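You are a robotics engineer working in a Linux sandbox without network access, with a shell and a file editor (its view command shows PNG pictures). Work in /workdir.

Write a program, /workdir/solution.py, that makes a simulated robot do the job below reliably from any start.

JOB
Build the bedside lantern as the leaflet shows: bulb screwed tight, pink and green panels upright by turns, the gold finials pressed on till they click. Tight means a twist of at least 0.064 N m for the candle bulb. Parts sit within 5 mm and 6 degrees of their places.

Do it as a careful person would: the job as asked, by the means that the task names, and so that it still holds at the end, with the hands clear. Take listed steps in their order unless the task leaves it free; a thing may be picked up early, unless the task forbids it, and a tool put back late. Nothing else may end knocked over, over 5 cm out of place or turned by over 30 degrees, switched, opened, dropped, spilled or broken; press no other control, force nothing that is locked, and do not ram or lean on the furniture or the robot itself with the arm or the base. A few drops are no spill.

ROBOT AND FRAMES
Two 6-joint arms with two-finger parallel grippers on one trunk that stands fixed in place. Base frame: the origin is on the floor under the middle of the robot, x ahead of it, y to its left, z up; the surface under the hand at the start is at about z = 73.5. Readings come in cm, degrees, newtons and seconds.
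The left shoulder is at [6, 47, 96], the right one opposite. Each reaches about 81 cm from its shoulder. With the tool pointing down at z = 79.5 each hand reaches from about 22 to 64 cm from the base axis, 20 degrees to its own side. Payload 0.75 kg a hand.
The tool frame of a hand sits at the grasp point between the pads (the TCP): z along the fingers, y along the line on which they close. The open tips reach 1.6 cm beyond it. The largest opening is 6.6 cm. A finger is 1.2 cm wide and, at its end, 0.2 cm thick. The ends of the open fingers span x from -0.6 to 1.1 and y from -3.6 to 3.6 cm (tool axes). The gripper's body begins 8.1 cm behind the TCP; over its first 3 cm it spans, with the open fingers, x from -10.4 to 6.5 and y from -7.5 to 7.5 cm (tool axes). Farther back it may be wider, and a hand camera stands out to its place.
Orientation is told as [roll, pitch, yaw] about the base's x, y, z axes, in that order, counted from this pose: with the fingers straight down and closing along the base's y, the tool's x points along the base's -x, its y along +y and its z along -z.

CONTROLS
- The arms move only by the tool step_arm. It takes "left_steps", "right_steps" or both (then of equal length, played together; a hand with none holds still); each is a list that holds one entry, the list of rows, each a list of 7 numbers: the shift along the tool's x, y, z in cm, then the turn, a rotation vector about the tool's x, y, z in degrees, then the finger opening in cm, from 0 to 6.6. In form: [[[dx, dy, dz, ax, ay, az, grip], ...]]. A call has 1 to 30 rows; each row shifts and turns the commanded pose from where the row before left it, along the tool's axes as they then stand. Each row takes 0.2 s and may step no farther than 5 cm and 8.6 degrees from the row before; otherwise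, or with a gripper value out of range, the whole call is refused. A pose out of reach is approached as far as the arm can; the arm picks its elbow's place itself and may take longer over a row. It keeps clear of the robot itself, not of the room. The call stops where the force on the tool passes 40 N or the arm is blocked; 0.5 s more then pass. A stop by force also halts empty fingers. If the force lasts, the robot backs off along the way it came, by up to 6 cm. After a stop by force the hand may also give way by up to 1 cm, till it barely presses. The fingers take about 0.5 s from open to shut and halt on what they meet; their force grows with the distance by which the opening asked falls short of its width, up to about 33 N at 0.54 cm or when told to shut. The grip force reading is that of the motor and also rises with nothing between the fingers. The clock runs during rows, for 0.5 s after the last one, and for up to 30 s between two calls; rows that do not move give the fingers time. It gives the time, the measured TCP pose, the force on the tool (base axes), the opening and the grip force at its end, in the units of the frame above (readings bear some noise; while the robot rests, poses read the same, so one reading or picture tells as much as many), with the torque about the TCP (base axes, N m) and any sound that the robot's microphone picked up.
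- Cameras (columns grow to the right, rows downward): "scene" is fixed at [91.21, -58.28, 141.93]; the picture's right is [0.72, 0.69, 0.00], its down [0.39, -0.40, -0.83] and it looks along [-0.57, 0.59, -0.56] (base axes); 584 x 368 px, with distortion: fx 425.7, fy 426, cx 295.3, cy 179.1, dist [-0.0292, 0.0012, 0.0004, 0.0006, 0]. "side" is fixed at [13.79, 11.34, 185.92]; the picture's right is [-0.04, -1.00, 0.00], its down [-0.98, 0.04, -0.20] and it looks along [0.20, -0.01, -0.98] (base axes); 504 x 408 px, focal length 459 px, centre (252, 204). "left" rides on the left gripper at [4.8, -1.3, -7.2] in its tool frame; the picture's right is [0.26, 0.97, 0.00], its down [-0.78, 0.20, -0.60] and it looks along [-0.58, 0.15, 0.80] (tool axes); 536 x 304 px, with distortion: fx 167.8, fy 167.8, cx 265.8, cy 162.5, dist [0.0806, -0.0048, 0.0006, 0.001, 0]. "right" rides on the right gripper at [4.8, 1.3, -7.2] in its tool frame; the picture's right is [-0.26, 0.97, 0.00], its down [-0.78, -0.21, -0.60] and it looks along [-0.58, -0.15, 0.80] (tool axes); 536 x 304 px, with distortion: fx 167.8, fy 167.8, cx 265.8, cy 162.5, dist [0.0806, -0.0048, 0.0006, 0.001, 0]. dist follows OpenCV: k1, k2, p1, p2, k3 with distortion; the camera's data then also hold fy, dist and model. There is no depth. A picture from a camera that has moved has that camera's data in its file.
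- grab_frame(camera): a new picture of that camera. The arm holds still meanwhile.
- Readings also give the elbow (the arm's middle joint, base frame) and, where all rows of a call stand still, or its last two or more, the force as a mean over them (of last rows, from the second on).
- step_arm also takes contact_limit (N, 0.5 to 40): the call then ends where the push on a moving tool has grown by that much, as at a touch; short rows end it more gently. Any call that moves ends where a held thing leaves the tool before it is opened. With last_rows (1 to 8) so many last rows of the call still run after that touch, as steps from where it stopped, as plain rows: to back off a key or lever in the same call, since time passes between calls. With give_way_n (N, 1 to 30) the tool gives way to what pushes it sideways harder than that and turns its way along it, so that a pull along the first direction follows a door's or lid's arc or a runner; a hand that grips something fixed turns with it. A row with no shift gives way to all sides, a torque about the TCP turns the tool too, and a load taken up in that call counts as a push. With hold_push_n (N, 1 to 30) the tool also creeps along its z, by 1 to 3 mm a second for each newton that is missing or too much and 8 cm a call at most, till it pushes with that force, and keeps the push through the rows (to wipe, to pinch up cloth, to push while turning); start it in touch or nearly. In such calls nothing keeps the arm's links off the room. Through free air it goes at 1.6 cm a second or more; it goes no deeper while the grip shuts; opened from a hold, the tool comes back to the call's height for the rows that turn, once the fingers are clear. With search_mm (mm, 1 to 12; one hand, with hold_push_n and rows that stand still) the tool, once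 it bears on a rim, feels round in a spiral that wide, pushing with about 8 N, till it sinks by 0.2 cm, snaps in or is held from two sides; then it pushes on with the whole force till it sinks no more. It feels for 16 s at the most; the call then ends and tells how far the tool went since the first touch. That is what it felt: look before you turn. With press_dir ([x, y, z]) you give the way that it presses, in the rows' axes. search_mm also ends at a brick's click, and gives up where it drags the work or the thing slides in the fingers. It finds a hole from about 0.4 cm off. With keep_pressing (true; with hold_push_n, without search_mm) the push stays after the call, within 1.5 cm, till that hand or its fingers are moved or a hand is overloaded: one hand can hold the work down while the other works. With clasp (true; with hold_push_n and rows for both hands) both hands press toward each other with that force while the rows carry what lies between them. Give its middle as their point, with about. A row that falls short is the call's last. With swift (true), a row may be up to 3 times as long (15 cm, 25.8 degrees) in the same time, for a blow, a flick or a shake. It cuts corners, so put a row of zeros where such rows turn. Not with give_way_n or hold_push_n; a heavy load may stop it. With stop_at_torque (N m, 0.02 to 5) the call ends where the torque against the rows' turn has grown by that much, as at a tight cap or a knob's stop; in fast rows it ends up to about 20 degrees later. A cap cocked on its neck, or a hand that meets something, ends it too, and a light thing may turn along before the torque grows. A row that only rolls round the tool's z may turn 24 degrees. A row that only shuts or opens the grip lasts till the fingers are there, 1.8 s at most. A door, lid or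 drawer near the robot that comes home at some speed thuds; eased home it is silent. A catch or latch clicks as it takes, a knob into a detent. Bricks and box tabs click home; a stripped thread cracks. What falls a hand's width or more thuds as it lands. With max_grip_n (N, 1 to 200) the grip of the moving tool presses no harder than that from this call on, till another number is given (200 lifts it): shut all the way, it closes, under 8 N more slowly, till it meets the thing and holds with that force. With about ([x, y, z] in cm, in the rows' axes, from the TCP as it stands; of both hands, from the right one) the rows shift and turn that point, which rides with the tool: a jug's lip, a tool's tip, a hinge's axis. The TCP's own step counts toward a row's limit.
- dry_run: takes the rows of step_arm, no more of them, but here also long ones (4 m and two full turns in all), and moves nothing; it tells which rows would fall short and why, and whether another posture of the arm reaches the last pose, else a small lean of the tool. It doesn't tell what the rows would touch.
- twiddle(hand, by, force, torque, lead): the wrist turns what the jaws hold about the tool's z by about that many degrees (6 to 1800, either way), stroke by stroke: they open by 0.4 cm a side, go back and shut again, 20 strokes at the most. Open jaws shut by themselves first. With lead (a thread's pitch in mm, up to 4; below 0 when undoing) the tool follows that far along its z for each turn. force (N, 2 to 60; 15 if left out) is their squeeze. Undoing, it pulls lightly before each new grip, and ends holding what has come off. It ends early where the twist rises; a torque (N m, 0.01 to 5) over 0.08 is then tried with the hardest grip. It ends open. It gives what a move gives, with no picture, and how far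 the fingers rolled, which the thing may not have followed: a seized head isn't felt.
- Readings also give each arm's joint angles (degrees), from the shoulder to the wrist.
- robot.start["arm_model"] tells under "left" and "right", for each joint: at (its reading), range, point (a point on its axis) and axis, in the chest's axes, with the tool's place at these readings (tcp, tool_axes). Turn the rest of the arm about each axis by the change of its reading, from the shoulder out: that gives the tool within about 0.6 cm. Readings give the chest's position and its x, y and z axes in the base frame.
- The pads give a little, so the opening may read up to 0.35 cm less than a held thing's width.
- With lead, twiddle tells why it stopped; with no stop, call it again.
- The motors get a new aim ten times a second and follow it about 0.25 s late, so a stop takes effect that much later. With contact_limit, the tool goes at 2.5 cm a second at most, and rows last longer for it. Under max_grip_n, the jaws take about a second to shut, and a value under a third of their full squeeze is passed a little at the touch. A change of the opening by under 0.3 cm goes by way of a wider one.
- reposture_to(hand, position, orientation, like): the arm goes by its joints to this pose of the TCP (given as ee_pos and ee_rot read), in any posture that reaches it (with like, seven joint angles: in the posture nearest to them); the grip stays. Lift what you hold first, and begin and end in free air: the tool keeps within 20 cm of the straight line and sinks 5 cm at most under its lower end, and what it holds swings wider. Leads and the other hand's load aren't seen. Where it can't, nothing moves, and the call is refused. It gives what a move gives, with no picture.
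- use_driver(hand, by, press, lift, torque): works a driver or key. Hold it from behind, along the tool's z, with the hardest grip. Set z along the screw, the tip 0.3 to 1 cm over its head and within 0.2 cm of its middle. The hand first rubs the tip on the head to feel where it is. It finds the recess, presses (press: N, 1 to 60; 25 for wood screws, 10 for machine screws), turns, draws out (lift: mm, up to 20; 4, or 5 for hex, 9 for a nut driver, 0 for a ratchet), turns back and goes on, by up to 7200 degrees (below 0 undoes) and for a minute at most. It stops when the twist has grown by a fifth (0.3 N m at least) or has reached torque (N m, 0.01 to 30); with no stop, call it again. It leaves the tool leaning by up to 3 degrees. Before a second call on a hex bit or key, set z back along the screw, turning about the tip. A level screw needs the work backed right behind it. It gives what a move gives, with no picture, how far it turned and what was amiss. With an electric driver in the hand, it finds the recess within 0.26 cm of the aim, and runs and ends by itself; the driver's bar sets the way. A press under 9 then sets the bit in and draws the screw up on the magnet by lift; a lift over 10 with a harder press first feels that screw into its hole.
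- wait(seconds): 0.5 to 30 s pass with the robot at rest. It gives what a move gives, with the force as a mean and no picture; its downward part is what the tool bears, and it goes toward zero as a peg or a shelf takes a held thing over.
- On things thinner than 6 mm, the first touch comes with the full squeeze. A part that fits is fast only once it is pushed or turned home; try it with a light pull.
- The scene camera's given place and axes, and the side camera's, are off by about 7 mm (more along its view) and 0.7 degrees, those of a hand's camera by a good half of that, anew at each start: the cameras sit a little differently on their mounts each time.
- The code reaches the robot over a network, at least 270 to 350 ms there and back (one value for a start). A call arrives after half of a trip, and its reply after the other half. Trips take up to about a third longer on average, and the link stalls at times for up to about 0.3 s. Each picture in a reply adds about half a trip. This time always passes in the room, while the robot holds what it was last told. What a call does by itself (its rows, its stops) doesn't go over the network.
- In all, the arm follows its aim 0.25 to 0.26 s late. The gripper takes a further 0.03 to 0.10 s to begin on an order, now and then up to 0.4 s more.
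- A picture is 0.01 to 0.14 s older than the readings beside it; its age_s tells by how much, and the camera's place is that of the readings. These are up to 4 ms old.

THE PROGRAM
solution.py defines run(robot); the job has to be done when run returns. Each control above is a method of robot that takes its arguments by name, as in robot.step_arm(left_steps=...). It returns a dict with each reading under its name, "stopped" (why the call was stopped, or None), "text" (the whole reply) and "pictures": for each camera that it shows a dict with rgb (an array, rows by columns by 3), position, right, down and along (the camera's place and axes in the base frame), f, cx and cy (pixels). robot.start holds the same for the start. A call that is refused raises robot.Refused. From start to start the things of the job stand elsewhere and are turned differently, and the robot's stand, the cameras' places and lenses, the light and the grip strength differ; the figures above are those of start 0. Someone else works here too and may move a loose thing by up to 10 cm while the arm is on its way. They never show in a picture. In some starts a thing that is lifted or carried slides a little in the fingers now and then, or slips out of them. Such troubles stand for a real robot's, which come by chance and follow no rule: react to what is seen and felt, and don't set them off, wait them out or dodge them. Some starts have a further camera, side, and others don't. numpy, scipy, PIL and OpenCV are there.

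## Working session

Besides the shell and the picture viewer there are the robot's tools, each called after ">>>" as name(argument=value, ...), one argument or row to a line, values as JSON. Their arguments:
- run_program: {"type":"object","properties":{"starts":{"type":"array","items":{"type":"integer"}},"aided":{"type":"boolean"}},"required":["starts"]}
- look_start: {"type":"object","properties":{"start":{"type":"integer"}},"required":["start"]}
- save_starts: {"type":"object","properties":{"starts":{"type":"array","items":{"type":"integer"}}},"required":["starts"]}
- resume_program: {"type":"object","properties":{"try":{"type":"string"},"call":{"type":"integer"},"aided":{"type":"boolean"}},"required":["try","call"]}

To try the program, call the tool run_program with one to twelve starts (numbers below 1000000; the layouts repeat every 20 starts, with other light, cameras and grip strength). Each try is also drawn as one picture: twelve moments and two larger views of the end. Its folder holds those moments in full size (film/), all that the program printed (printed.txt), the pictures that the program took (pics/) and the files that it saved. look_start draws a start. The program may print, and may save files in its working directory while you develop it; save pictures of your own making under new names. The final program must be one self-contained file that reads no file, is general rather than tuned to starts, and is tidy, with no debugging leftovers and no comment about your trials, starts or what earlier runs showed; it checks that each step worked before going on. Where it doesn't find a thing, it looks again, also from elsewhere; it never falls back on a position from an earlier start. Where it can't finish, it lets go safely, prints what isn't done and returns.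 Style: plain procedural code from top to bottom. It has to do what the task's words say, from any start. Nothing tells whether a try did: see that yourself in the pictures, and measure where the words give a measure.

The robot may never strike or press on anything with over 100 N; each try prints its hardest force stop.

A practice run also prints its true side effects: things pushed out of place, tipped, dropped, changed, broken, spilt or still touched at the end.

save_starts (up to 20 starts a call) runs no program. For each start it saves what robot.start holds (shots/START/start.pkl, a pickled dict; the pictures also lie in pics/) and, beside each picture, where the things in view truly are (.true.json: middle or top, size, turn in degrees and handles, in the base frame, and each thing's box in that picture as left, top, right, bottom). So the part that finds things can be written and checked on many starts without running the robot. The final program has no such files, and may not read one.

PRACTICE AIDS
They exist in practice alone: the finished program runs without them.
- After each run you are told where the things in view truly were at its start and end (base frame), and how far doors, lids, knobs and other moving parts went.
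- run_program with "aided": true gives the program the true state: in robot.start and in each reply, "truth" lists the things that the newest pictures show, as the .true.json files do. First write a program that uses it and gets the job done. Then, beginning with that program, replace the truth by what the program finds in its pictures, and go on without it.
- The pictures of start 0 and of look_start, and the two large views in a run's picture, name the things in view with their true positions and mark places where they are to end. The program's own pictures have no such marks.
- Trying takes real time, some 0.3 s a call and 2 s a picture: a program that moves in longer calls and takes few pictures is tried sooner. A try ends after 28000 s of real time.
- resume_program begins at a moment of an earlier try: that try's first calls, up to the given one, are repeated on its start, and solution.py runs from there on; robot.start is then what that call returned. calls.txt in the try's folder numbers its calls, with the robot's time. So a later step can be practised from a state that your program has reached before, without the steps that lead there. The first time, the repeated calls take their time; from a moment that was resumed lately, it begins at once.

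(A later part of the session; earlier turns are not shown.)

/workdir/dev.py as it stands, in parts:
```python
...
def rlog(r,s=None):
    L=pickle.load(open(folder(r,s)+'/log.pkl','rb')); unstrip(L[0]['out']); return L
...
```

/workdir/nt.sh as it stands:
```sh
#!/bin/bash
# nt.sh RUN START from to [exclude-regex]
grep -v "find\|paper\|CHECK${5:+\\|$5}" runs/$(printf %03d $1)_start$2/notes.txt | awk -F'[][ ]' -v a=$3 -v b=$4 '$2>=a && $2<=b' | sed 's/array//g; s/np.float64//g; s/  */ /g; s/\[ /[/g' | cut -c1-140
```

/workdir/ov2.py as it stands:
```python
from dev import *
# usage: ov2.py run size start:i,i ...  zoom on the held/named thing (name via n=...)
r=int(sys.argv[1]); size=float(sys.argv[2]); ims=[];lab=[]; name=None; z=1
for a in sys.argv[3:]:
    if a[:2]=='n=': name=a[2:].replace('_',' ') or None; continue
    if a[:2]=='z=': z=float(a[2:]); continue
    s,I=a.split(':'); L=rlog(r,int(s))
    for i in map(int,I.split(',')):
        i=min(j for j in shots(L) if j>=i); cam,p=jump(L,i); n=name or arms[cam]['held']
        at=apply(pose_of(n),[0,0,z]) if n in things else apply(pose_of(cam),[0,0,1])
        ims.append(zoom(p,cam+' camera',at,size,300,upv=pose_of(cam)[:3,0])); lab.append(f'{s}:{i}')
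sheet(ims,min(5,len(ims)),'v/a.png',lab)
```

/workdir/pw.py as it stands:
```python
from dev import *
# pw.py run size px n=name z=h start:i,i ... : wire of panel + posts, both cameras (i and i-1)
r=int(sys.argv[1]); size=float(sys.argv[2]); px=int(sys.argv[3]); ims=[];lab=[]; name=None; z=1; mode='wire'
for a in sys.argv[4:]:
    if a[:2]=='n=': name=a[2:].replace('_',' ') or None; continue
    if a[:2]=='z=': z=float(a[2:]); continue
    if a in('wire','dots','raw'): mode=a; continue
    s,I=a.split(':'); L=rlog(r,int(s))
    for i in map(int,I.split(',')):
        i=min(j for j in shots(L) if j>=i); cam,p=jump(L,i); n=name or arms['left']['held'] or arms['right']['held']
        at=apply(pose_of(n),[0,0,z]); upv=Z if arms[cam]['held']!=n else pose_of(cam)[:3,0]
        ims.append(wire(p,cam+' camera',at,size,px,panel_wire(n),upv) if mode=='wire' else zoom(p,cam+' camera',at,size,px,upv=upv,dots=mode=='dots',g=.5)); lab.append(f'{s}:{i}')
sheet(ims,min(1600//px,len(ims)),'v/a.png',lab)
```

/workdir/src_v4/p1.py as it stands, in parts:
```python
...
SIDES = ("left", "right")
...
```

View /workdir/v/a.png

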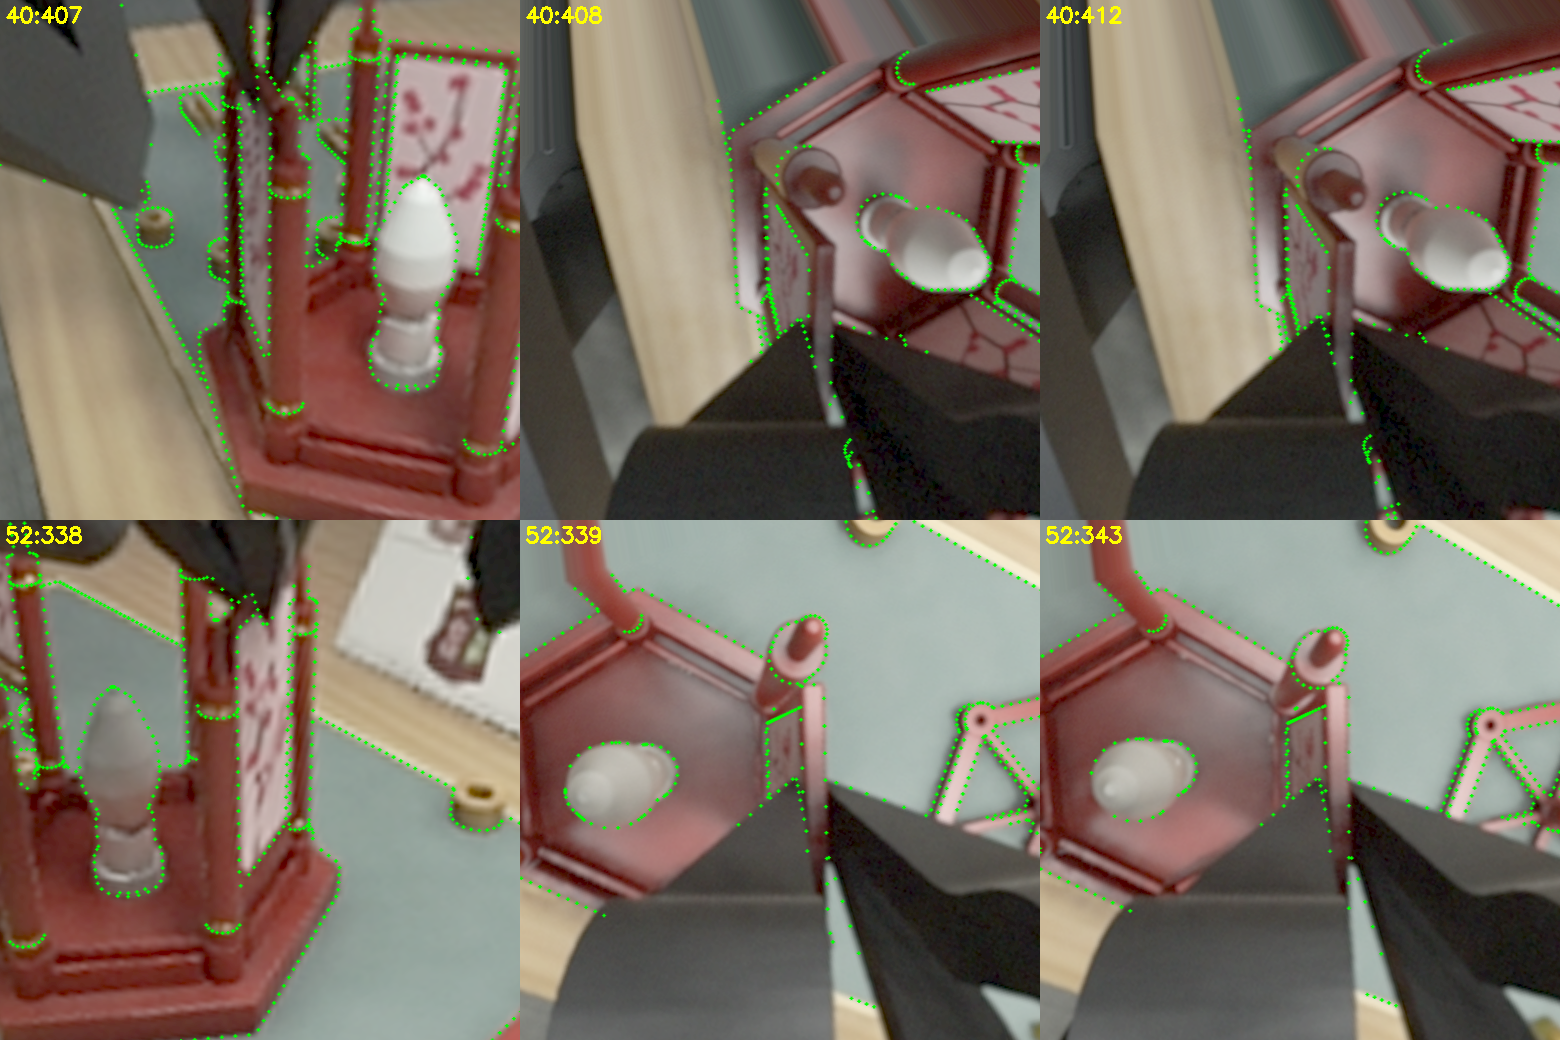

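```bash
cd /workdir && grep -h "heard" runs/013*/notes.txt | grep -v snap | cut -c1-150; ./nt.sh 13 41 625 800 "inspect\|again\| at \|held" | head -90; ./nt.sh 13 43 55 200
```

```text
[790 1274s] step_arm ['heard: pop']
[805 1300s] step_arm ['heard: pop']
[625 986s] placed green 3 [-0. 0.1 0.07] 0.28
[634 1003s] missing []
[634 1003s] sits [('green 1', ([-0.06, 0.09, -0.08]), (0.44925330337635483)), ('green 2', ([-0.09, 0.03, -0.01]), (0.42044389242386293)), ('
[634 1003s] plan 0.99 right crown 28.00
[642 1022s] opening 1.98
[655 1041s] hover [-0.04 -0.03 2.55] 0.18 [0.06 -0.01 -0.11 0.23 0.04 -0.16]
[656 1044s] lower 1.90 [0.01 0.1 1.92] [0.7 0.4 3.2]
[657 1046s] lower 1.30 [0.04 0.09 1.21] [-0.8 -2.8 1.5]
[658 1048s] lower -0.20 [-0.06 0.11 0.03] [3.1 4.9 6.5]
[664 1052s] placed crown [-0.06 0.01 -0.03] 0.26
[673 1070s] gone bulb 16.06 0.32
[673 1070s] missing ['bulb']
[673 1070s] sits [('crown', ([-0.01, 0.02, -0.02]), (0.3505779033674924))]
[673 1070s] plan 1.46 right finial 2 48.00
[683 1093s] opening 1.74
[692 1109s] hover [0.2 0.02 1.95] 0.36 [-0.05 -0.01 -0.12 0.03 0.11 -0.03]
[693 1112s] lower 0.80 [0.21 0.03 0.8 ] [-0.3 -0.2 2.5]
[694 1113s] lower 0.20 [0.13 0.03 0.28] [0.7 -0.1 3. ]
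[695 1114s] step_arm ['heard: snap']
[695 1114s] lower -0.20 [-0.1 -0.09 0.05] [1.3 2.1 4.9]
[699 1118s] placed finial 2 [-0.01 -0.11 0.04] 0.26
[699 1118s] plan 1.63 right finial 1 40.00
[706 1132s] opening 1.72
[715 1149s] hover [0.16 0.15 1.83] 0.16 [-0.02 0.01 -0.04 0.11 0.25 -0.13]
[716 1151s] lower 0.80 [0.11 0.09 0.48] [-4.3 -5.8 0.6]
[717 1153s] lower 0.20 [-0.03 0.08 0.2 ] [0.4 1.7 4.2]
[718 1154s] step_arm ['heard: snap']
[718 1154s] lower -0.20 [-0.11 0.09 0.06] [3.5 5. 7. ]
[722 1158s] placed finial 1 [0.03 -0.01 0.05] 0.48
[722 1158s] plan 1.80 right finial 3 40.00
[729 1173s] opening 1.71
[739 1192s] hover [-0.05 0.12 1.77] 0.39 [-0. 0.02 -0.02 0.09 0.24 -0.15]
[740 1194s] lower 0.80 [0.07 0.22 0.66] [0. -0.2 2.8]
[741 1195s] lower 0.20 [-0.02 0.09 0.22] [1.7 1.5 2.4]
[742 1197s] step_arm ['heard: snap']
[742 1197s] lower -0.20 [-0.04 0.07 0.13] [0. 0.7 4.6]
[746 1201s] placed finial 3 [0.1 0.09 0.05] 0.23
[746 1201s] plan 1.25 right finial 5 15.00
[753 1214s] opening 1.68
[762 1228s] hover [-0.02 0.08 1.76] 0.34 [-0.02 0.01 -0.09 -0.03 0.11 0.02]
[763 1230s] lower 0.80 [-0.03 -0. 0.49] [1.6 3.5 2.4]
[764 1232s] step_arm ['heard: snap']
[764 1232s] lower 0.20 [0.03 -0.16 0.05] [2.9 3.2 7.1]
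[768 1236s] placed finial 5 [-0.06 -0.01 0.24] 0.66
[768 1236s] plan 1.42 right finial 4 15.00
[777 1251s] opening 1.73
[787 1268s] hover [0.02 -0.06 2.24] 0.08 [-0.06 0.04 -0.67 0.04 1.79 0.09]
[788 1271s] lower 0.80 [-0.09 -0.04 0.4 ] [1.7 2. 2.4]
[789 1272s] step_arm ['heard: snap']
[789 1272s] lower 0.20 [0.04 -0.06 0.2 ] [1.5 6.9 10.5]
[790 1274s] step_arm ['heard: pop']
[793 1277s] placed finial 4 [-0.02 0.02 0.15] 0.60
[793 1277s] plan 1.10 left finial 4 0.00
[57 116s] inspect bulb 9/0.61 bulb 29/0.65 base 64/0.95 base 81/1.00
[60 120s] inspect bulb 15/0.82 bulb 15/0.87 base 67/0.95 base 69/1.00
[60 120s] placed bulb [-0.01 -0.01 -0.06] 0.41
[60 120s] sits [('bulb', ([-0.02, -0. , -0.06]), (0.41224396142030123))]
[63 131s] inspect bulb 14/1.00
[65 134s] inspect bulb 28/0.93
[67 137s] inspect bulb 33/0.97
[67 137s] at bulb [0.18 0.02 0.04]
[68 139s] opening 3.26
[70 149s] stroke -239.62 [-0.14, -0.16, 0.03] [-3. 4.5 7.7] 3.20
[74 161s] inspect bulb 33/1.00 base 70/1.00
[74 161s] bulb [0.01 0. -0.36] 1.23 [36.97 0.05] 30.00
[76 164s] opening 3.36
[78 174s] stroke -239.68 [-0.13, -0.04, 0.02] [-1.4 2.7 0.1] 3.36
[82 186s] inspect bulb 30/0.96 base 70/1.00
[82 186s] bulb [0.02 0.01 -0.55] 1.40 [36.97 0.25] 20.78
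[84 189s] opening 3.35
[86 198s] stroke -239.20 [-0.06, 0.06, 0.08] [-1.9 4.6 0.4] 3.35
[90 210s] inspect bulb 30/0.89 base 69/0.29
[90 210s] again base 0.29 0.29 [0.02 0.03 -0.01 0. 0. 0.61]
[90 210s] TROUBLE the base isn't where it was
[100 230s] gone base 328.19 0.28
[100 230s] Traceback (most recent call last):
[100 230s] cpu 33.38
```

View /workdir/runs/013_start41/film.png

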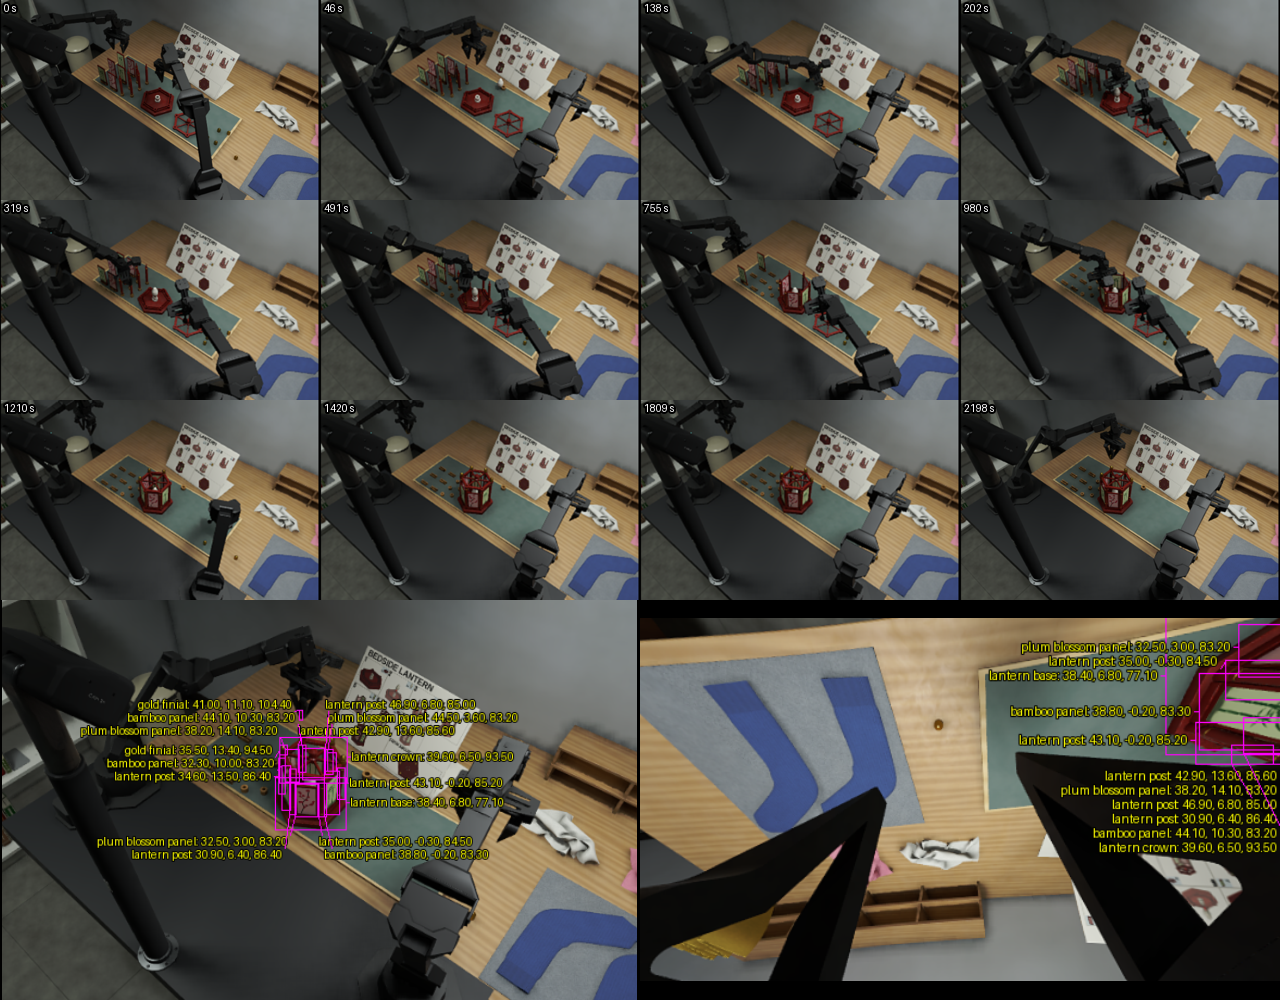

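```bash
cd /workdir && ./nt.sh 13 41 768 812; python - <<'P'
from dev import *
L=rlog(13,41)
for i in [763,764,765,786,788,789,790,792,803,804,805]:
    l=L[i]
    if l['name']=='step_arm':
        s='left' if 'left_steps' in l['kw'] else 'right'; R=np.array(l['kw'][s+'_steps'][0]); o=l['out']
        print(i,s,len(R),R.sum(0)[:6],R[-1,6],o[s+'_ee_pos'],o[s+'_contact_force'],o[s+'_opening'],[x for x in o['text'].split('\n') if 'heard' in x])
P
python ov2.py 13 9 n=finial_4 z=1 41:776,779,783,785,787,791,793,798,802,806
```

```text
[768 1236s] inspect finial 5 24/0.93 crown 221/0.76
[768 1236s] placed finial 5 [-0.06 -0.01 0.24] 0.66
[768 1236s] plan 1.42 right finial 4 15.00
[770 1242s] inspect finial 4 17/1.00
[772 1245s] inspect finial 4 27/0.96
[774 1247s] inspect finial 4 29/0.87
[774 1247s] at finial 4 [0.1 -0.36 0.19]
[776 1249s] inspect finial 4 29/1.00
[776 1249s] at finial 4 [-0.05 0.15 -0.06]
[777 1251s] opening 1.73
[779 1253s] inspect finial 4 24/0.70
[779 1253s] again finial 4 0.58 0.66 [0.08 0.03 -0.21 -0.1 -0.85 0.17]
[779 1253s] held [-0.08 0.01 -0.08 -0.06 0. 0.03]
[782 1261s] inspect finial 4 20/0.40 crown 208/0.79
[782 1261s] again finial 4 0.39 0.65 [-0.01 0.01 -0.53 0.02 1.64 0.04]
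[785 1265s] inspect finial 4 20/0.72 crown 198/0.82
[785 1265s] again finial 4 0.59 0.57 [0.01 0.01 -0.06 0.05 1.03 -0.04]
[787 1268s] inspect finial 4 21/0.78 crown 169/0.75
[787 1268s] again finial 4 0.65 0.59 [0.03 0.02 -0.06 0.02 0.23 0.1 ]
[787 1268s] hover [0.02 -0.06 2.24] 0.08 [-0.06 0.04 -0.67 0.04 1.79 0.09]
[788 1271s] lower 0.80 [-0.09 -0.04 0.4 ] [1.7 2. 2.4]
[789 1272s] step_arm ['heard: snap']
[789 1272s] lower 0.20 [0.04 -0.06 0.2 ] [1.5 6.9 10.5]
[790 1274s] step_arm ['heard: pop']
[791 1274s] inspect finial 4 28/0.79 crown 204/0.69
[793 1277s] inspect finial 4 25/0.86 crown 273/0.83
[793 1277s] placed finial 4 [-0.02 0.02 0.15] 0.60
[793 1277s] plan 1.10 left finial 4 0.00
[796 1287s] inspect finial 4 19/0.41
[796 1287s] again finial 4 0.43 0.53 [0.05 0.07 -0.29 0.07 -0.47 -0.03]
[798 1290s] inspect finial 4 22/0.39
[798 1290s] again finial 4 0.48 0.49 [0.03 0. -0.28 -0.53 0.21 -0.13]
[800 1292s] inspect finial 4 26/0.50
[800 1292s] again finial 4 0.43 0.45 [-0. -0. -0.07 -0.3 -0.09 0.01]
[800 1292s] at finial 4 [-0.02 0.01 0.08]
[801 1294s] step_arm ['heard: snap']
[801 1294s] opening 1.66
[803 1296s] inspect finial 4 25/0.41
[803 1296s] again finial 4 0.28 0.28 [0.07 0.01 -0.11 -0.01 -1.47 0. ]
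[803 1296s] held [-0.04 0.01 -0.05 0.01 -0.04 0. ]
[805 1300s] step_arm ['heard: pop']
[806 1300s] inspect finial 4 22/0.59 crown 234/0.19
[806 1300s] again finial 4 0.47 0.53 [-0.03 0.01 -0.01 0. -3.1 0.03]
[806 1300s] again crown 0.18 0.19 [0.12 -0.02 -0.02 -0.29 0.7 -0.76]
[806 1300s] TROUBLE the crown isn't where it was
763 right 4 [ 0.96 -0.27  2.83 -0.35  1.72  0.31] 0.0 [42.48, 0.45, 93.96] [1.6, 3.5, 2.4] 1.68 []
764 right 4 [ 0.19 -0.02  0.57  0.01  0.03  0.02] 0.0 [42.64, 0.46, 93.53] [2.9, 3.2, 7.1] 1.68 ['heard: snap']
765 right 2 [-0.54 -0.07 -0.99  0.21 -1.38  0.01] 3.4000000000000004 [42.72, 0.4, 93.53] [5.5, 7.0, 0.8] 3.37 []
786 right 7 [ 1.53 -0.13  4.27  0.19  0.37 -0.22] 0.0 [30.28, 7.26, 95.37] [4.0, 12.7, 0.9] 1.59 []
788 right 5 [ 1.03 -0.13  2.87  0.74  1.58 -0.24] 0.0 [30.26, 7.2, 93.51] [1.7, 2.0, 2.4] 1.59 []
789 right 4 [ 0.21 -0.02  0.56  0.01  0.04  0.01] 0.0 [30.28, 7.31, 93.33] [1.5, 6.9, 10.5] 1.59 ['heard: snap']
790 right 2 [-0.62  0.01 -1.1  -0.43 -1.38  0.1 ] 3.4000000000000004 [30.26, 7.36, 93.35] [1.7, 5.9, 0.9] 3.37 ['heard: pop']
792 right 5 [-1.92  0.33 -4.95  0.13  0.42 -0.11] 3.4000000000000004 [30.33, 7.48, 99.25] [-5.0, -10.6, -2.7] 3.37 []
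804 left 4 [ 0.38  0.14 -2.78  0.28  0.38 -0.38] 0.0 [31.25, 6.98, 98.21] [0.8, -0.6, -6.2] 1.66 []
805 left 5 [ -0.43  -0.36  -0.33  -1.28   0.71 -19.51] 0.0 [30.95, 6.66, 98.92] [2.6, -4.1, -2.5] 1.66 ['heard: pop']
```

View /workdir/v/a.png

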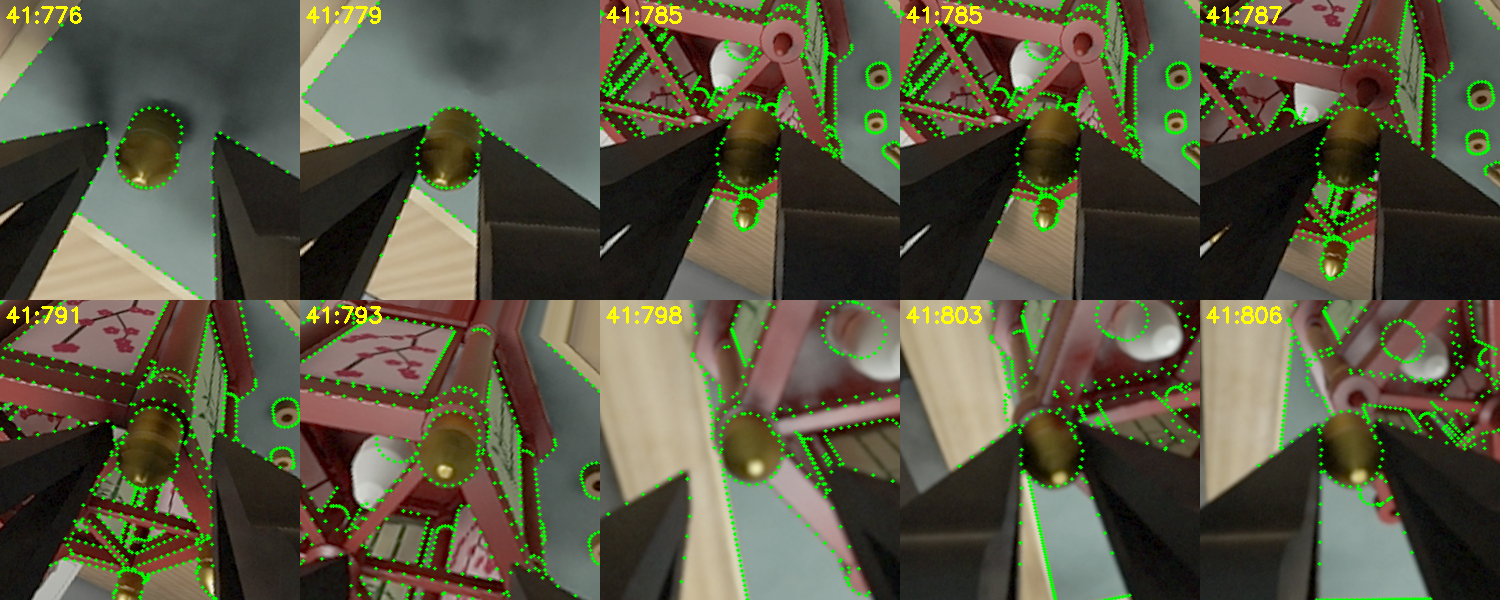

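```bash
cd /workdir && ls -l --time-style=full-iso runs/013*/log.pkl runs/013*/film.png | awk '{print $7,$9}'; grep -h "heard" runs/01[12]*/notes.txt | sed 's/.*heard/heard/' | sort | uniq -c; ./nt.sh 13 52 60 145 | grep -v again; for s in 40 41 47 48 58; do ./nt.sh 13 $s 60 170 | grep "stroke\|] bulb"; done
```

```text
00:00:00.000000000 runs/013_start40/film.png
07:37:54.002115868 runs/013_start40/log.pkl
00:00:00.000000000 runs/013_start41/film.png
08:13:21.282193618 runs/013_start41/log.pkl
00:00:00.000000000 runs/013_start43/film.png
06:49:04.270008789 runs/013_start43/log.pkl
00:00:00.000000000 runs/013_start47/film.png
07:27:18.386092637 runs/013_start47/log.pkl
00:00:00.000000000 runs/013_start48/film.png
07:38:04.582116255 runs/013_start48/log.pkl
00:00:00.000000000 runs/013_start50/film.png
07:17:14.398070561 runs/013_start50/log.pkl
00:00:00.000000000 runs/013_start52/film.png
07:06:38.914047335 runs/013_start52/log.pkl
00:00:00.000000000 runs/013_start58/film.png
07:41:57.426124765 runs/013_start58/log.pkl
      1 heard: pop', 'stops so far: 1, the hardest at 40 N', 'stopped in row 1 (right hand): the force on the tool passed its limit at 40 N (the readings are from after the stop); the commanded pose is now the measured one']
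      1 heard: pop', 'stops so far: 1, the hardest at 40 N']
      1 heard: pop', 'stops so far: 1, the hardest at 42 N', 'stopped in row 1 (right hand): the force on the tool passed its limit at 42 N (the readings are from after the stop); the commanded pose is now the measured one']
      1 heard: pop', 'stops so far: 1, the hardest at 42 N']
      1 heard: pop', 'stops so far: 1, the hardest at 44 N', 'stopped in row 1 (right hand): the force on the tool passed its limit at 44 N (the readings are from after the stop); the commanded pose is now the measured one']
      2 heard: pop', 'stops so far: 1, the hardest at 44 N']
      1 heard: pop', 'stops so far: 1, the hardest at 46 N', 'stopped in row 7 (right hand): the force on the tool passed its limit at 46 N (the readings are from after the stop); the commanded pose is now the measured one']
      1 heard: pop', 'stops so far: 2, the hardest at 44 N']
      1 heard: snap', 'stops so far: 1, the hardest at 40 N']
      1 heard: snap', 'stops so far: 1, the hardest at 42 N']
      2 heard: snap', 'stops so far: 1, the hardest at 44 N']
      1 heard: snap', 'stops so far: 2, the hardest at 44 N']
      4 heard: snap']
      1 heard: thud', 'stops so far: 1, the hardest at 50 N']
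      1 heard: thud']
[61 111s] inspect bulb 14/0.96 bulb 15/1.00 base 70/0.98 base 44/1.00
[61 111s] placed bulb [-0. 0.01 -0.13] 0.71
[61 111s] sits [('bulb', ([0. , 0.01, -0.13]), (0.714817603055675))]
[63 117s] inspect bulb 14/1.00
[65 121s] inspect bulb 30/0.97
[67 123s] inspect bulb 31/0.90
[67 123s] at bulb [0.07 0.22 -0.04]
[68 126s] opening 3.30
[70 135s] stroke -239.58 [-0.12, -0.01, 0.05] [-4.1 4.6 10.8] 3.30
[75 147s] inspect bulb 15/0.68 bulb 30/0.97 base 67/0.94 base 72/1.00
[75 147s] bulb [-0.01 0.05 -0.25] 0.37 [37.84 5.34] 29.56
[77 151s] opening 3.32
[79 162s] stroke -239.70 [0.15, -0.07, 0.04] [-0.3 0.1 0. ] 3.32
[84 173s] inspect bulb 13/0.65 bulb 31/0.97 base 68/0.93 base 77/1.00
[84 173s] bulb [-0. 0.04 -0.45] 0.56 [37.75 5.5 ] 29.52
[86 178s] opening 3.37
[88 188s] stroke -239.45 [0.25, 0.27, 0.06] [0.5 -3.5 7.4] 3.34
[93 199s] inspect bulb 12/0.71 bulb 30/0.97 base 67/0.92 base 75/0.99
[93 199s] bulb [-0. 0.04 -0.65] 0.69 [37.59 5.68] 28.38
[95 204s] opening 3.17
[97 214s] stroke -239.42 [0.08, 0.11, 0.03] [0.5 0.4 -0.4] 3.12
[102 225s] inspect bulb 11/0.71 bulb 28/0.96 base 66/0.88 base 71/1.00
[102 225s] bulb [0. 0.04 -0.83] 0.74 [37.48 6.06] 25.65
[104 230s] opening 3.09
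[105 231s] TROUBLE the fingers missed the bulb
[115 250s] missing []
[117 255s] inspect bulb 12/1.00
[119 258s] inspect bulb 30/1.00
[121 261s] inspect bulb 33/0.97
[121 261s] at bulb [-0.06 0.08 0.47]
[123 263s] inspect bulb 31/0.99
[123 263s] at bulb [0.06 -0.01 0.3 ]
[125 265s] inspect bulb 30/0.95
[125 265s] at bulb [0.03 -0. 0.22]
[126 267s] opening 3.34
[128 273s] step_arm ['stopped in row 17 (left hand): the torque grew by the amount asked; the commanded pose is now the measured one']
[129 274s] stroke -130.07 [0.19, 0.05, -0.13] [6.1 -8. 0. ] 3.32
[132 280s] inspect bulb 30/1.00 base 69/1.00
[132 280s] bulb [0.01 0.04 -0.92] 0.76 [37.43 6.08] 25.22
[134 284s] opening 3.34
[136 286s] step_arm ['stopped in row 2 (left hand): the torque grew by the amount asked; the commanded pose is now the measured one']
[137 287s] stroke -1.87 [0.17, 0.01, -0.17] [8.6 -11.2 0.4] 3.34
[140 290s] inspect bulb 32/0.94 base 69/1.00
[140 290s] bulb [0.01 0.04 -0.93] 0.78 [37.31 6.13] 24.95
[141 294s] plan 0.23 left post 1 20.00
[143 299s] inspect post 1 21/0.84
[145 302s] inspect post 1 41/0.95
[73 139s] stroke -239.40 [0.08, -0.07, 0.04] [-1.6 0.4 14.6] 3.34
[78 150s] bulb [-0. 0.02 -0.24] 0.74 [39.05 9.47] 29.94
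[82 163s] stroke -239.61 [-0.05, -0.17, -0.01] [-2.1 1.7 0.4] 3.32
[87 174s] bulb [0. 0.03 -0.43] 0.72 [38.73 9.58] 29.05
[91 188s] stroke -239.74 [0.15, 0.06, 0.03] [0.5 -1.8 -0.1] 3.34
[96 199s] bulb [0. 0.04 -0.62] 0.69 [38.45 9.68] 27.51
[100 212s] stroke -240.11 [0.38, 0.09, 0.03] [3.1 -3.7 2.1] 3.32
[105 223s] bulb [0. 0.04 -0.8 ] 0.64 [38.11 9.86] 26.86
[110 235s] stroke -133.04 [-0.17, -0.14, -0.14] [5.8 -7.4 -0.1] 3.25
[114 241s] bulb [0. 0.04 -0.9 ] 0.59 [37.76 10.1 ] 23.94
[119 249s] stroke -3.02 [0.08, 0.32, -0.1] [7.6 -7.8 -0.5] 3.33
[123 252s] bulb [0. 0.04 -0.9 ] 0.62 [37.71 10.14] 23.71
[98 191s] stroke -239.44 [-0.08, -0.01, 0.04] [-2.8 4.6 1.1] 3.33
[103 202s] bulb [0. 0.04 -0.26] 0.50 [38.75 4.86] 27.16
[107 214s] stroke -239.44 [0.08, 0.2, 0.0] [1.2 -0.1 0.7] 3.33
[112 225s] bulb [-0. 0.03 -0.44] 0.65 [38.75 5.1 ] 24.26
[116 240s] stroke -239.22 [-0.01, 0.08, 0.04] [3.3 -4.5 3.9] 3.32
[121 250s] bulb [-0.01 0.03 -0.63] 0.71 [38.65 5.4 ] 22.38
[125 262s] stroke -239.44 [-0.27, 0.01, 0.04] [0.8 -0.6 1.1] 3.33
[130 273s] bulb [-0.01 0.03 -0.8 ] 0.77 [38.68 5.79] 18.06
[135 288s] stroke -167.13 [0.06, 0.11, -0.1] [1.9 -5.3 0.1] 3.31
[139 295s] bulb [-0. 0.04 -0.91] 0.72 [38.54 6.24] 1.16
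[144 303s] stroke -1.86 [0.11, 0.19, -0.07] [5.6 -7.6 -0.5] 3.33
[148 305s] bulb [0. 0.04 -0.92] 0.73 [38.58 6.22] 1.04
[71 146s] stroke 239.71 [-0.21, 0.1, 0.07] [-0.6 -2.6 0.3] 3.34
[76 158s] bulb [0.03 0.06 -0.35] 0.70 [37.61 -1.24] 20.16
[80 171s] stroke 239.10 [0.08, -0.12, 0.0] [0. -1.2 2.7] 3.33
[85 182s] bulb [0.02 0.06 -0.52] 0.82 [37.42 -1.47] 19.97
[89 195s] stroke 239.43 [-0.14, 0.09, 0.08] [-0.2 -1.7 1. ] 3.32
[94 206s] bulb [0.02 0.07 -0.72] 0.88 [37.14 -1.66] 19.65
[98 220s] stroke 239.60 [0.05, 0.16, -0.01] [1.5 0. 1.7] 3.33
[103 231s] bulb [0.02 0.08 -0.91] 0.89 [36.99 -1.87] 17.82
[108 244s] stroke 170.13 [-0.04, 0.06, -0.1] [8.5 11.6 -1. ] 3.27
[112 251s] bulb [0.01 0.09 -1.02] 1.07 [36.33 -1.91] -3.68
[117 259s] stroke 3.00 [-0.13, 0.11, -0.12] [9.4 12.8 -0.8] 3.33
[121 262s] bulb [0.01 0.09 -1.03] 1.19 [36.25 -2.01] -3.73
[83 162s] stroke 239.48 [-0.11, 0.16, 0.05] [2.5 1.2 10.6] 3.33
[88 173s] bulb [0.03 0.02 -0.35] 0.60 [44.93 -3.79] 54.94
[92 185s] stroke 239.52 [-0.13, 0.09, 0.02] [0.4 0.3 0. ] 3.32
[97 196s] bulb [0.02 0.03 -0.53] 0.77 [44.71 -3.85] 50.10
[101 208s] stroke 239.94 [0.08, -0.06, 0.03] [-4.8 -5.7 0.6] 3.35
[106 220s] bulb [0.02 0.04 -0.73] 0.95 [44.35 -4.05] 48.61
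[110 232s] stroke 239.87 [0.26, -0.41, 0.05] [-8.7 -9.3 -0.2] 3.26
[115 244s] bulb [0.02 0.04 -0.91] 1.25 [44.05 -4.27] 48.61
[120 255s] stroke 133.17 [-0.26, 0.02, -0.16] [7. 9. 0.6] 3.27
[124 261s] bulb [0.02 0.04 -1.02] 1.37 [43.6 -4.64] 46.72
[129 269s] stroke 5.83 [0.22, -0.17, -0.12] [2.6 3.2 -0.7] 3.34
[133 272s] bulb [0.02 0.05 -1.03] 1.38 [43.27 -4.76] 39.73
[73 145s] stroke 239.79 [0.05, 0.02, 0.06] [-3.3 -4.7 0.8] 3.34
[78 156s] bulb [-0. 0.06 -0.37] 0.91 [39. -0.11] 24.23
[82 170s] stroke 239.59 [-0.16, -0.11, 0.02] [-4.3 -7.1 0. ] 3.35
[87 181s] bulb [-0.01 0.07 -0.55] 1.00 [38.47 -0.13] 17.35
[91 193s] stroke 239.57 [0.15, -0.28, 0.05] [-5.8 -8.3 -1.1] 3.34
[96 204s] bulb [-0.02 0.07 -0.72] 1.17 [37.98 -0.09] 15.55
[100 217s] stroke 239.29 [0.15, -0.28, 0.06] [1.3 0.5 0.3] 3.28
[105 228s] bulb [-0.02 0.08 -0.91] 1.15 [37.74 -0.27] 16.37
[110 240s] stroke 172.02 [-0.08, 0.08, -0.12] [9.6 13.8 0.1] 3.20
[114 247s] bulb [-0.02 0.07 -1.04] 1.15 [37.02 -0.28] 11.04
[119 255s] stroke 2.61 [-0.17, 0.18, -0.16] [8.8 14.2 0.4] 3.37
[123 258s] bulb [-0.03 0.07 -1.06] 1.17 [36.9 -0.36] 10.99
```

```bash
cd /workdir && ./nt.sh 13 58 538 580; ./nt.sh 13 48 596 608;  ./nt.sh 13 48 680 716; python pw.py 13 24 400 z=6 dots n=pink_2 58:556,560,563,565 n=pink_1 48:606,688,691,692
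```

```text
[539 844s] inspect pink 2 9/0.14 pink 2 50/0.72 base 49/1.00 base 47/0.80
[539 844s] again pink 2 0.57 0.61 [0. 0. 0.01 0.22 0.07 -0.25]
[539 844s] hover [-0.24 0.33 1.98] 0.59 [0.29 -0.01 0.07 5.44 4.49 -1.56]
[542 847s] inspect pink 2 13/0.15 pink 2 50/0.64 base 49/1.00 base 46/0.83
[542 847s] again pink 2 0.52 0.59 [-0.04 0. -0.01 0.26 -1.16 0.03]
[542 847s] hover [-0.03 0.32 2.1 ] 0.60 [0.31 -0.01 0.02 5.5 4.65 -1.52]
[543 851s] lower 1.00 [-0.25 0.04 1.11] [3.8 -4.9 9.8]
[544 852s] lower 0.40 [-0.31 -0.15 1.1 ] [0.3 -2. 12.3]
[544 852s] TROUBLE the pink 2 doesn't go into its place
[554 872s] missing []
[556 877s] inspect pink 2 75/0.31
[556 877s] again pink 2 0.31 0.28 [0.02 -0.01 -0.08 -0.22 1.07 -0.46]
[558 880s] inspect pink 2 75/0.31
[558 880s] again pink 2 0.27 0.29 [-0. -0. -0.02 -0.03 0.48 -0.27]
[560 883s] inspect pink 2 76/0.44
[560 883s] again pink 2 0.41 0.41 [0.02 -0. -0.08 0.12 -0.33 -0.11]
[560 883s] hover [0.16 0.17 2.03] 0.58 [0.26 -0.02 -0.12 5.56 9.39 -1.58]
[561 886s] lower 1.00 [-0.23 0.14 1.12] [1.4 0. 2.7]
[562 888s] lower 0.40 [-0.14 0.18 0.49] [1.2 -0.3 2.4]
[563 889s] lower -0.20 [-0.26 -0.08 0.25] [-0.3 0. 9.8]
[565 891s] inspect pink 2 79/0.23
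[565 891s] again pink 2 0.24 0.22 [-0.04 0.06 -0. 0. 0. 1.99]
[565 891s] TROUBLE the pink 2 isn't where it was
[574 906s] gone green 1 90.70 0.32
[574 906s] gone pink 2 123.92 0.16
[574 906s] missing ['pink 2', 'green 1']
[597 972s] inspect pink 1 62/0.84
[597 972s] hover [-0.11 -0.23 1.83] 0.35 [-0.11 -0.05 -0. 0.06 20.15 1.28]
[598 974s] lower 1.00 [-0.17 0.16 1.34] [1.6 -1.6 9.9]
[600 976s] inspect pink 1 58/0.87
[600 976s] hover [0.07 -0.11 1.98] 0.32 [-0.13 -0.05 0.02 -0.02 20.5 1.21]
[601 978s] lower 1.00 [-0.1 0.07 0.98] [0.2 -1.1 3. ]
[602 979s] lower 0.40 [-0.07 0.05 0.41] [0.3 -0.5 2.5]
[603 981s] lower -0.20 [-0.14 0.08 -0.03] [-1.9 1.4 6.4]
[605 982s] inspect pink 1 64/0.81
[607 985s] inspect pink 1 9/0.89
[607 985s] placed pink 1 [0.1 -0.03 0. ] 0.00
[607 985s] plan 1.14 left pink 1 20.00
[680 1084s] inspect pink 1 22/0.47 pink 1 37/0.22 base 49/0.99 base 28/0.80
[680 1084s] again pink 1 0.38 0.36 [0.16 0.03 0.05 -0.15 1.55 -0.55]
[680 1084s] hover [-0.48 0.15 1.93] 1.95 [0.01 -0.16 0.09 4.81 0.79 1.41]
[683 1087s] inspect pink 1 22/0.53 pink 1 36/0.22 base 49/0.97 base 25/0.80
[683 1087s] again pink 1 0.32 0.37 [0.08 -0.03 -0.08 0.38 1.1 0.31]
[683 1087s] hover [-0.13 0.04 1.93] 0.73 [0.02 -0.16 0.05 4.86 1.32 1.46]
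[684 1090s] lower 1.00 [0.19 0.13 1.14] [3.7 -2.2 6.4]
[685 1092s] lower 0.40 [0.12 0.24 0.56] [1.8 0.5 3.9]
[686 1093s] lower -0.20 [0.14 0.24 0.06] [0.3 1.4 4. ]
[689 1095s] inspect pink 1 17/0.06 pink 1 36/0.70 base 49/0.99 base 31/0.85
[689 1095s] again pink 1 0.45 0.58 [-0.05 0.01 -0.21 -1.7 -1.74 1.42]
[692 1098s] inspect pink 1 19/0.39 pink 1 17/0.88 base 49/0.99 base 19/0.99
[692 1098s] placed pink 1 [-0.05 -0.07 -0.16] 4.70
[701 1116s] gone pink 1 107.01 0.19
[701 1116s] missing ['pink 1']
[701 1116s] sits [('pink 2', ([0.1 , 0.05, -0.03]), (0.06800775829560556)), ('pink 3', ([-0.03, 0.01, 0.07]), (0.14503615535712108))]
[701 1116s] TROUBLE a pink doesn't sit as it should
[709 1133s] missing []
[709 1133s] plan 6.19 right pink 1 relay 10.00
[711 1143s] inspect pink 1 33/0.59
[713 1145s] inspect pink 1 48/0.34
[713 1145s] again pink 1 0.34 0.43 [-0.01 0.01 -0.11 -1.52 1.17 -0.93]
[715 1148s] inspect pink 1 47/0.28
[715 1148s] again pink 1 0.25 0.29 [0.08 0.06 0.15 3.2 -3.03 -0.06]
[715 1148s] TROUBLE the pink 1 isn't where it was
```

View /workdir/v/a.png

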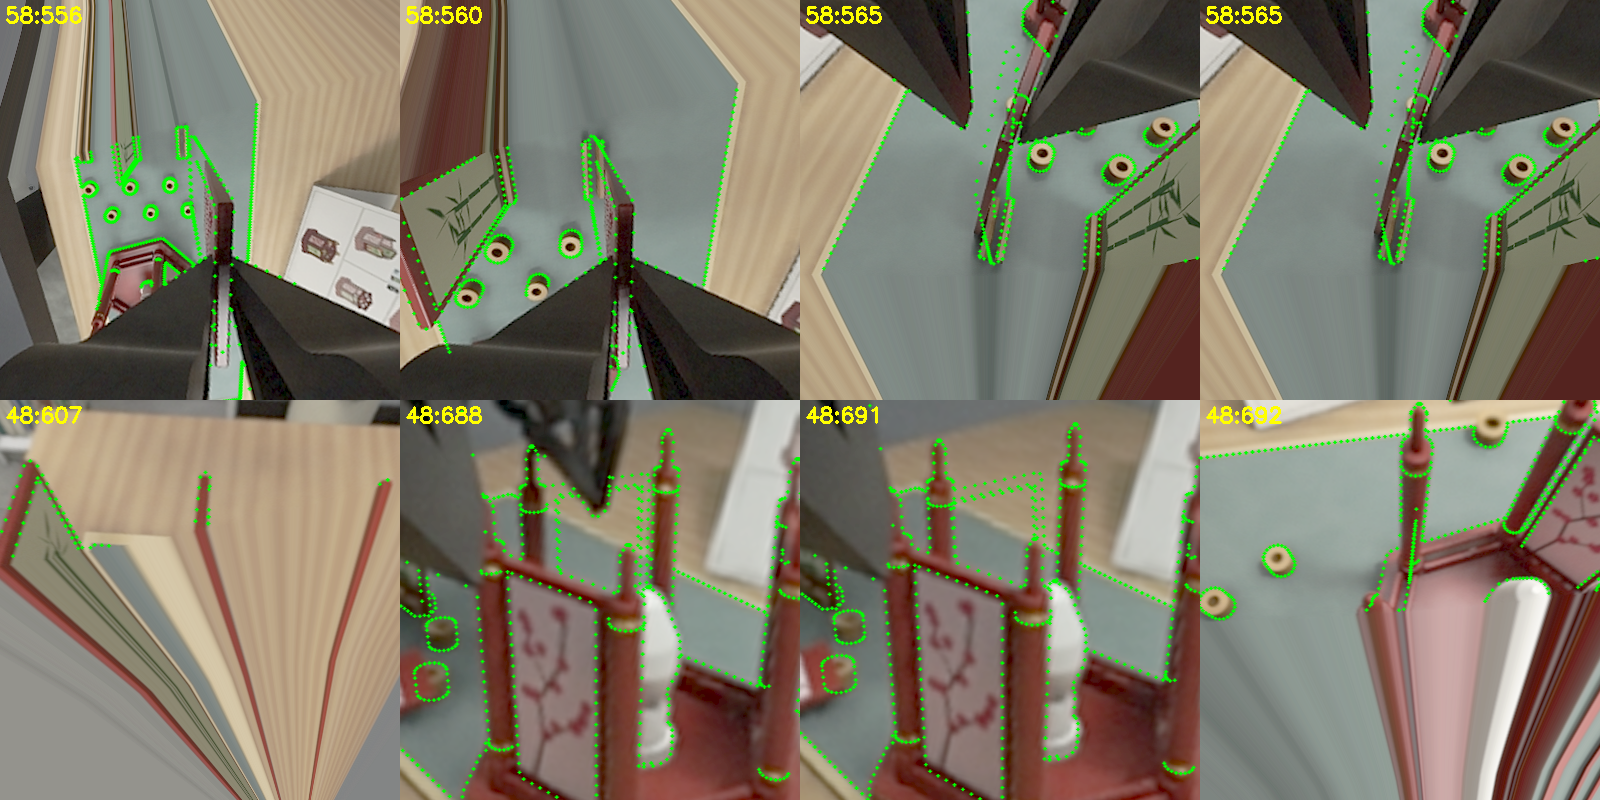

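```bash
cd /workdir && cat > op.py <<'P'
from dev import *
# op.py run starts : opening during each carry
r=int(sys.argv[1])
for s in map(int,sys.argv[2:]):
    L=rlog(r,s); cur=None; out=[]
    for i,l in enumerate(L):
        if l['name']!='step_arm' or 'arms' not in l: continue
        for side in SIDES:
            h=l['arms'][side]['held']
            if h and side+'_steps' in l['kw']:
                if cur is None or cur[0]!=h or i-cur[2][-1][0]>12: cur=[h,side,[(i,l['arms'][side]['opening'])]]; out.append(cur)
                cur[2].append((i,l['out'][side+'_opening']))
    print(s,end=': ')
    for h,side,o in out:
        v=np.array([x[1] for x in o])
        if np.ptp(v)>0.085: print('\n   ',h,o[0][0],v[:12],end='')
    print()
P
python op.py 13 40 41 47 48 50 52 58; python op.py 12 8 16 27 29 20 3 18 30
```

```text
40: 
    pink 2 952 [0.39 0.39 0.39 0.39 0.39 0.39 0.39 0.39 0.39 0.39 0.39 0.4 ]
41: 
    finial 4 778 [1.73 1.73 1.73 1.59 1.59 1.59 1.59 1.59 1.59]
47: 
48: 
50: 
52: 
58: 
8: 
    finial 1 236 [1.77 1.77 1.77 1.77 1.77 1.77 1.77 1.77 1.77 1.77 1.77 1.77]
16: 
    finial 1 275 [1.72 1.71 1.71 1.71 1.71 1.71 1.71 1.71 1.64 1.64 1.64 1.64]
27: 
29: 
20: 
    finial 1 253 [1.74 1.74 1.74 1.74 1.74 1.74 1.74 1.74 1.74 1.74 1.74 1.74]
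3: 
18: 
30: 
    pink 2 238 [0.38 0.38 0.38 0.38 0.38 0.38 0.38 0.38 0.38 0.38 0.38 0.38]
    pink 2 310 [0.44 0.35 0.35 0.35 0.35 0.35 0.38 0.46 0.38 0.41 0.43 0.4 ]
```

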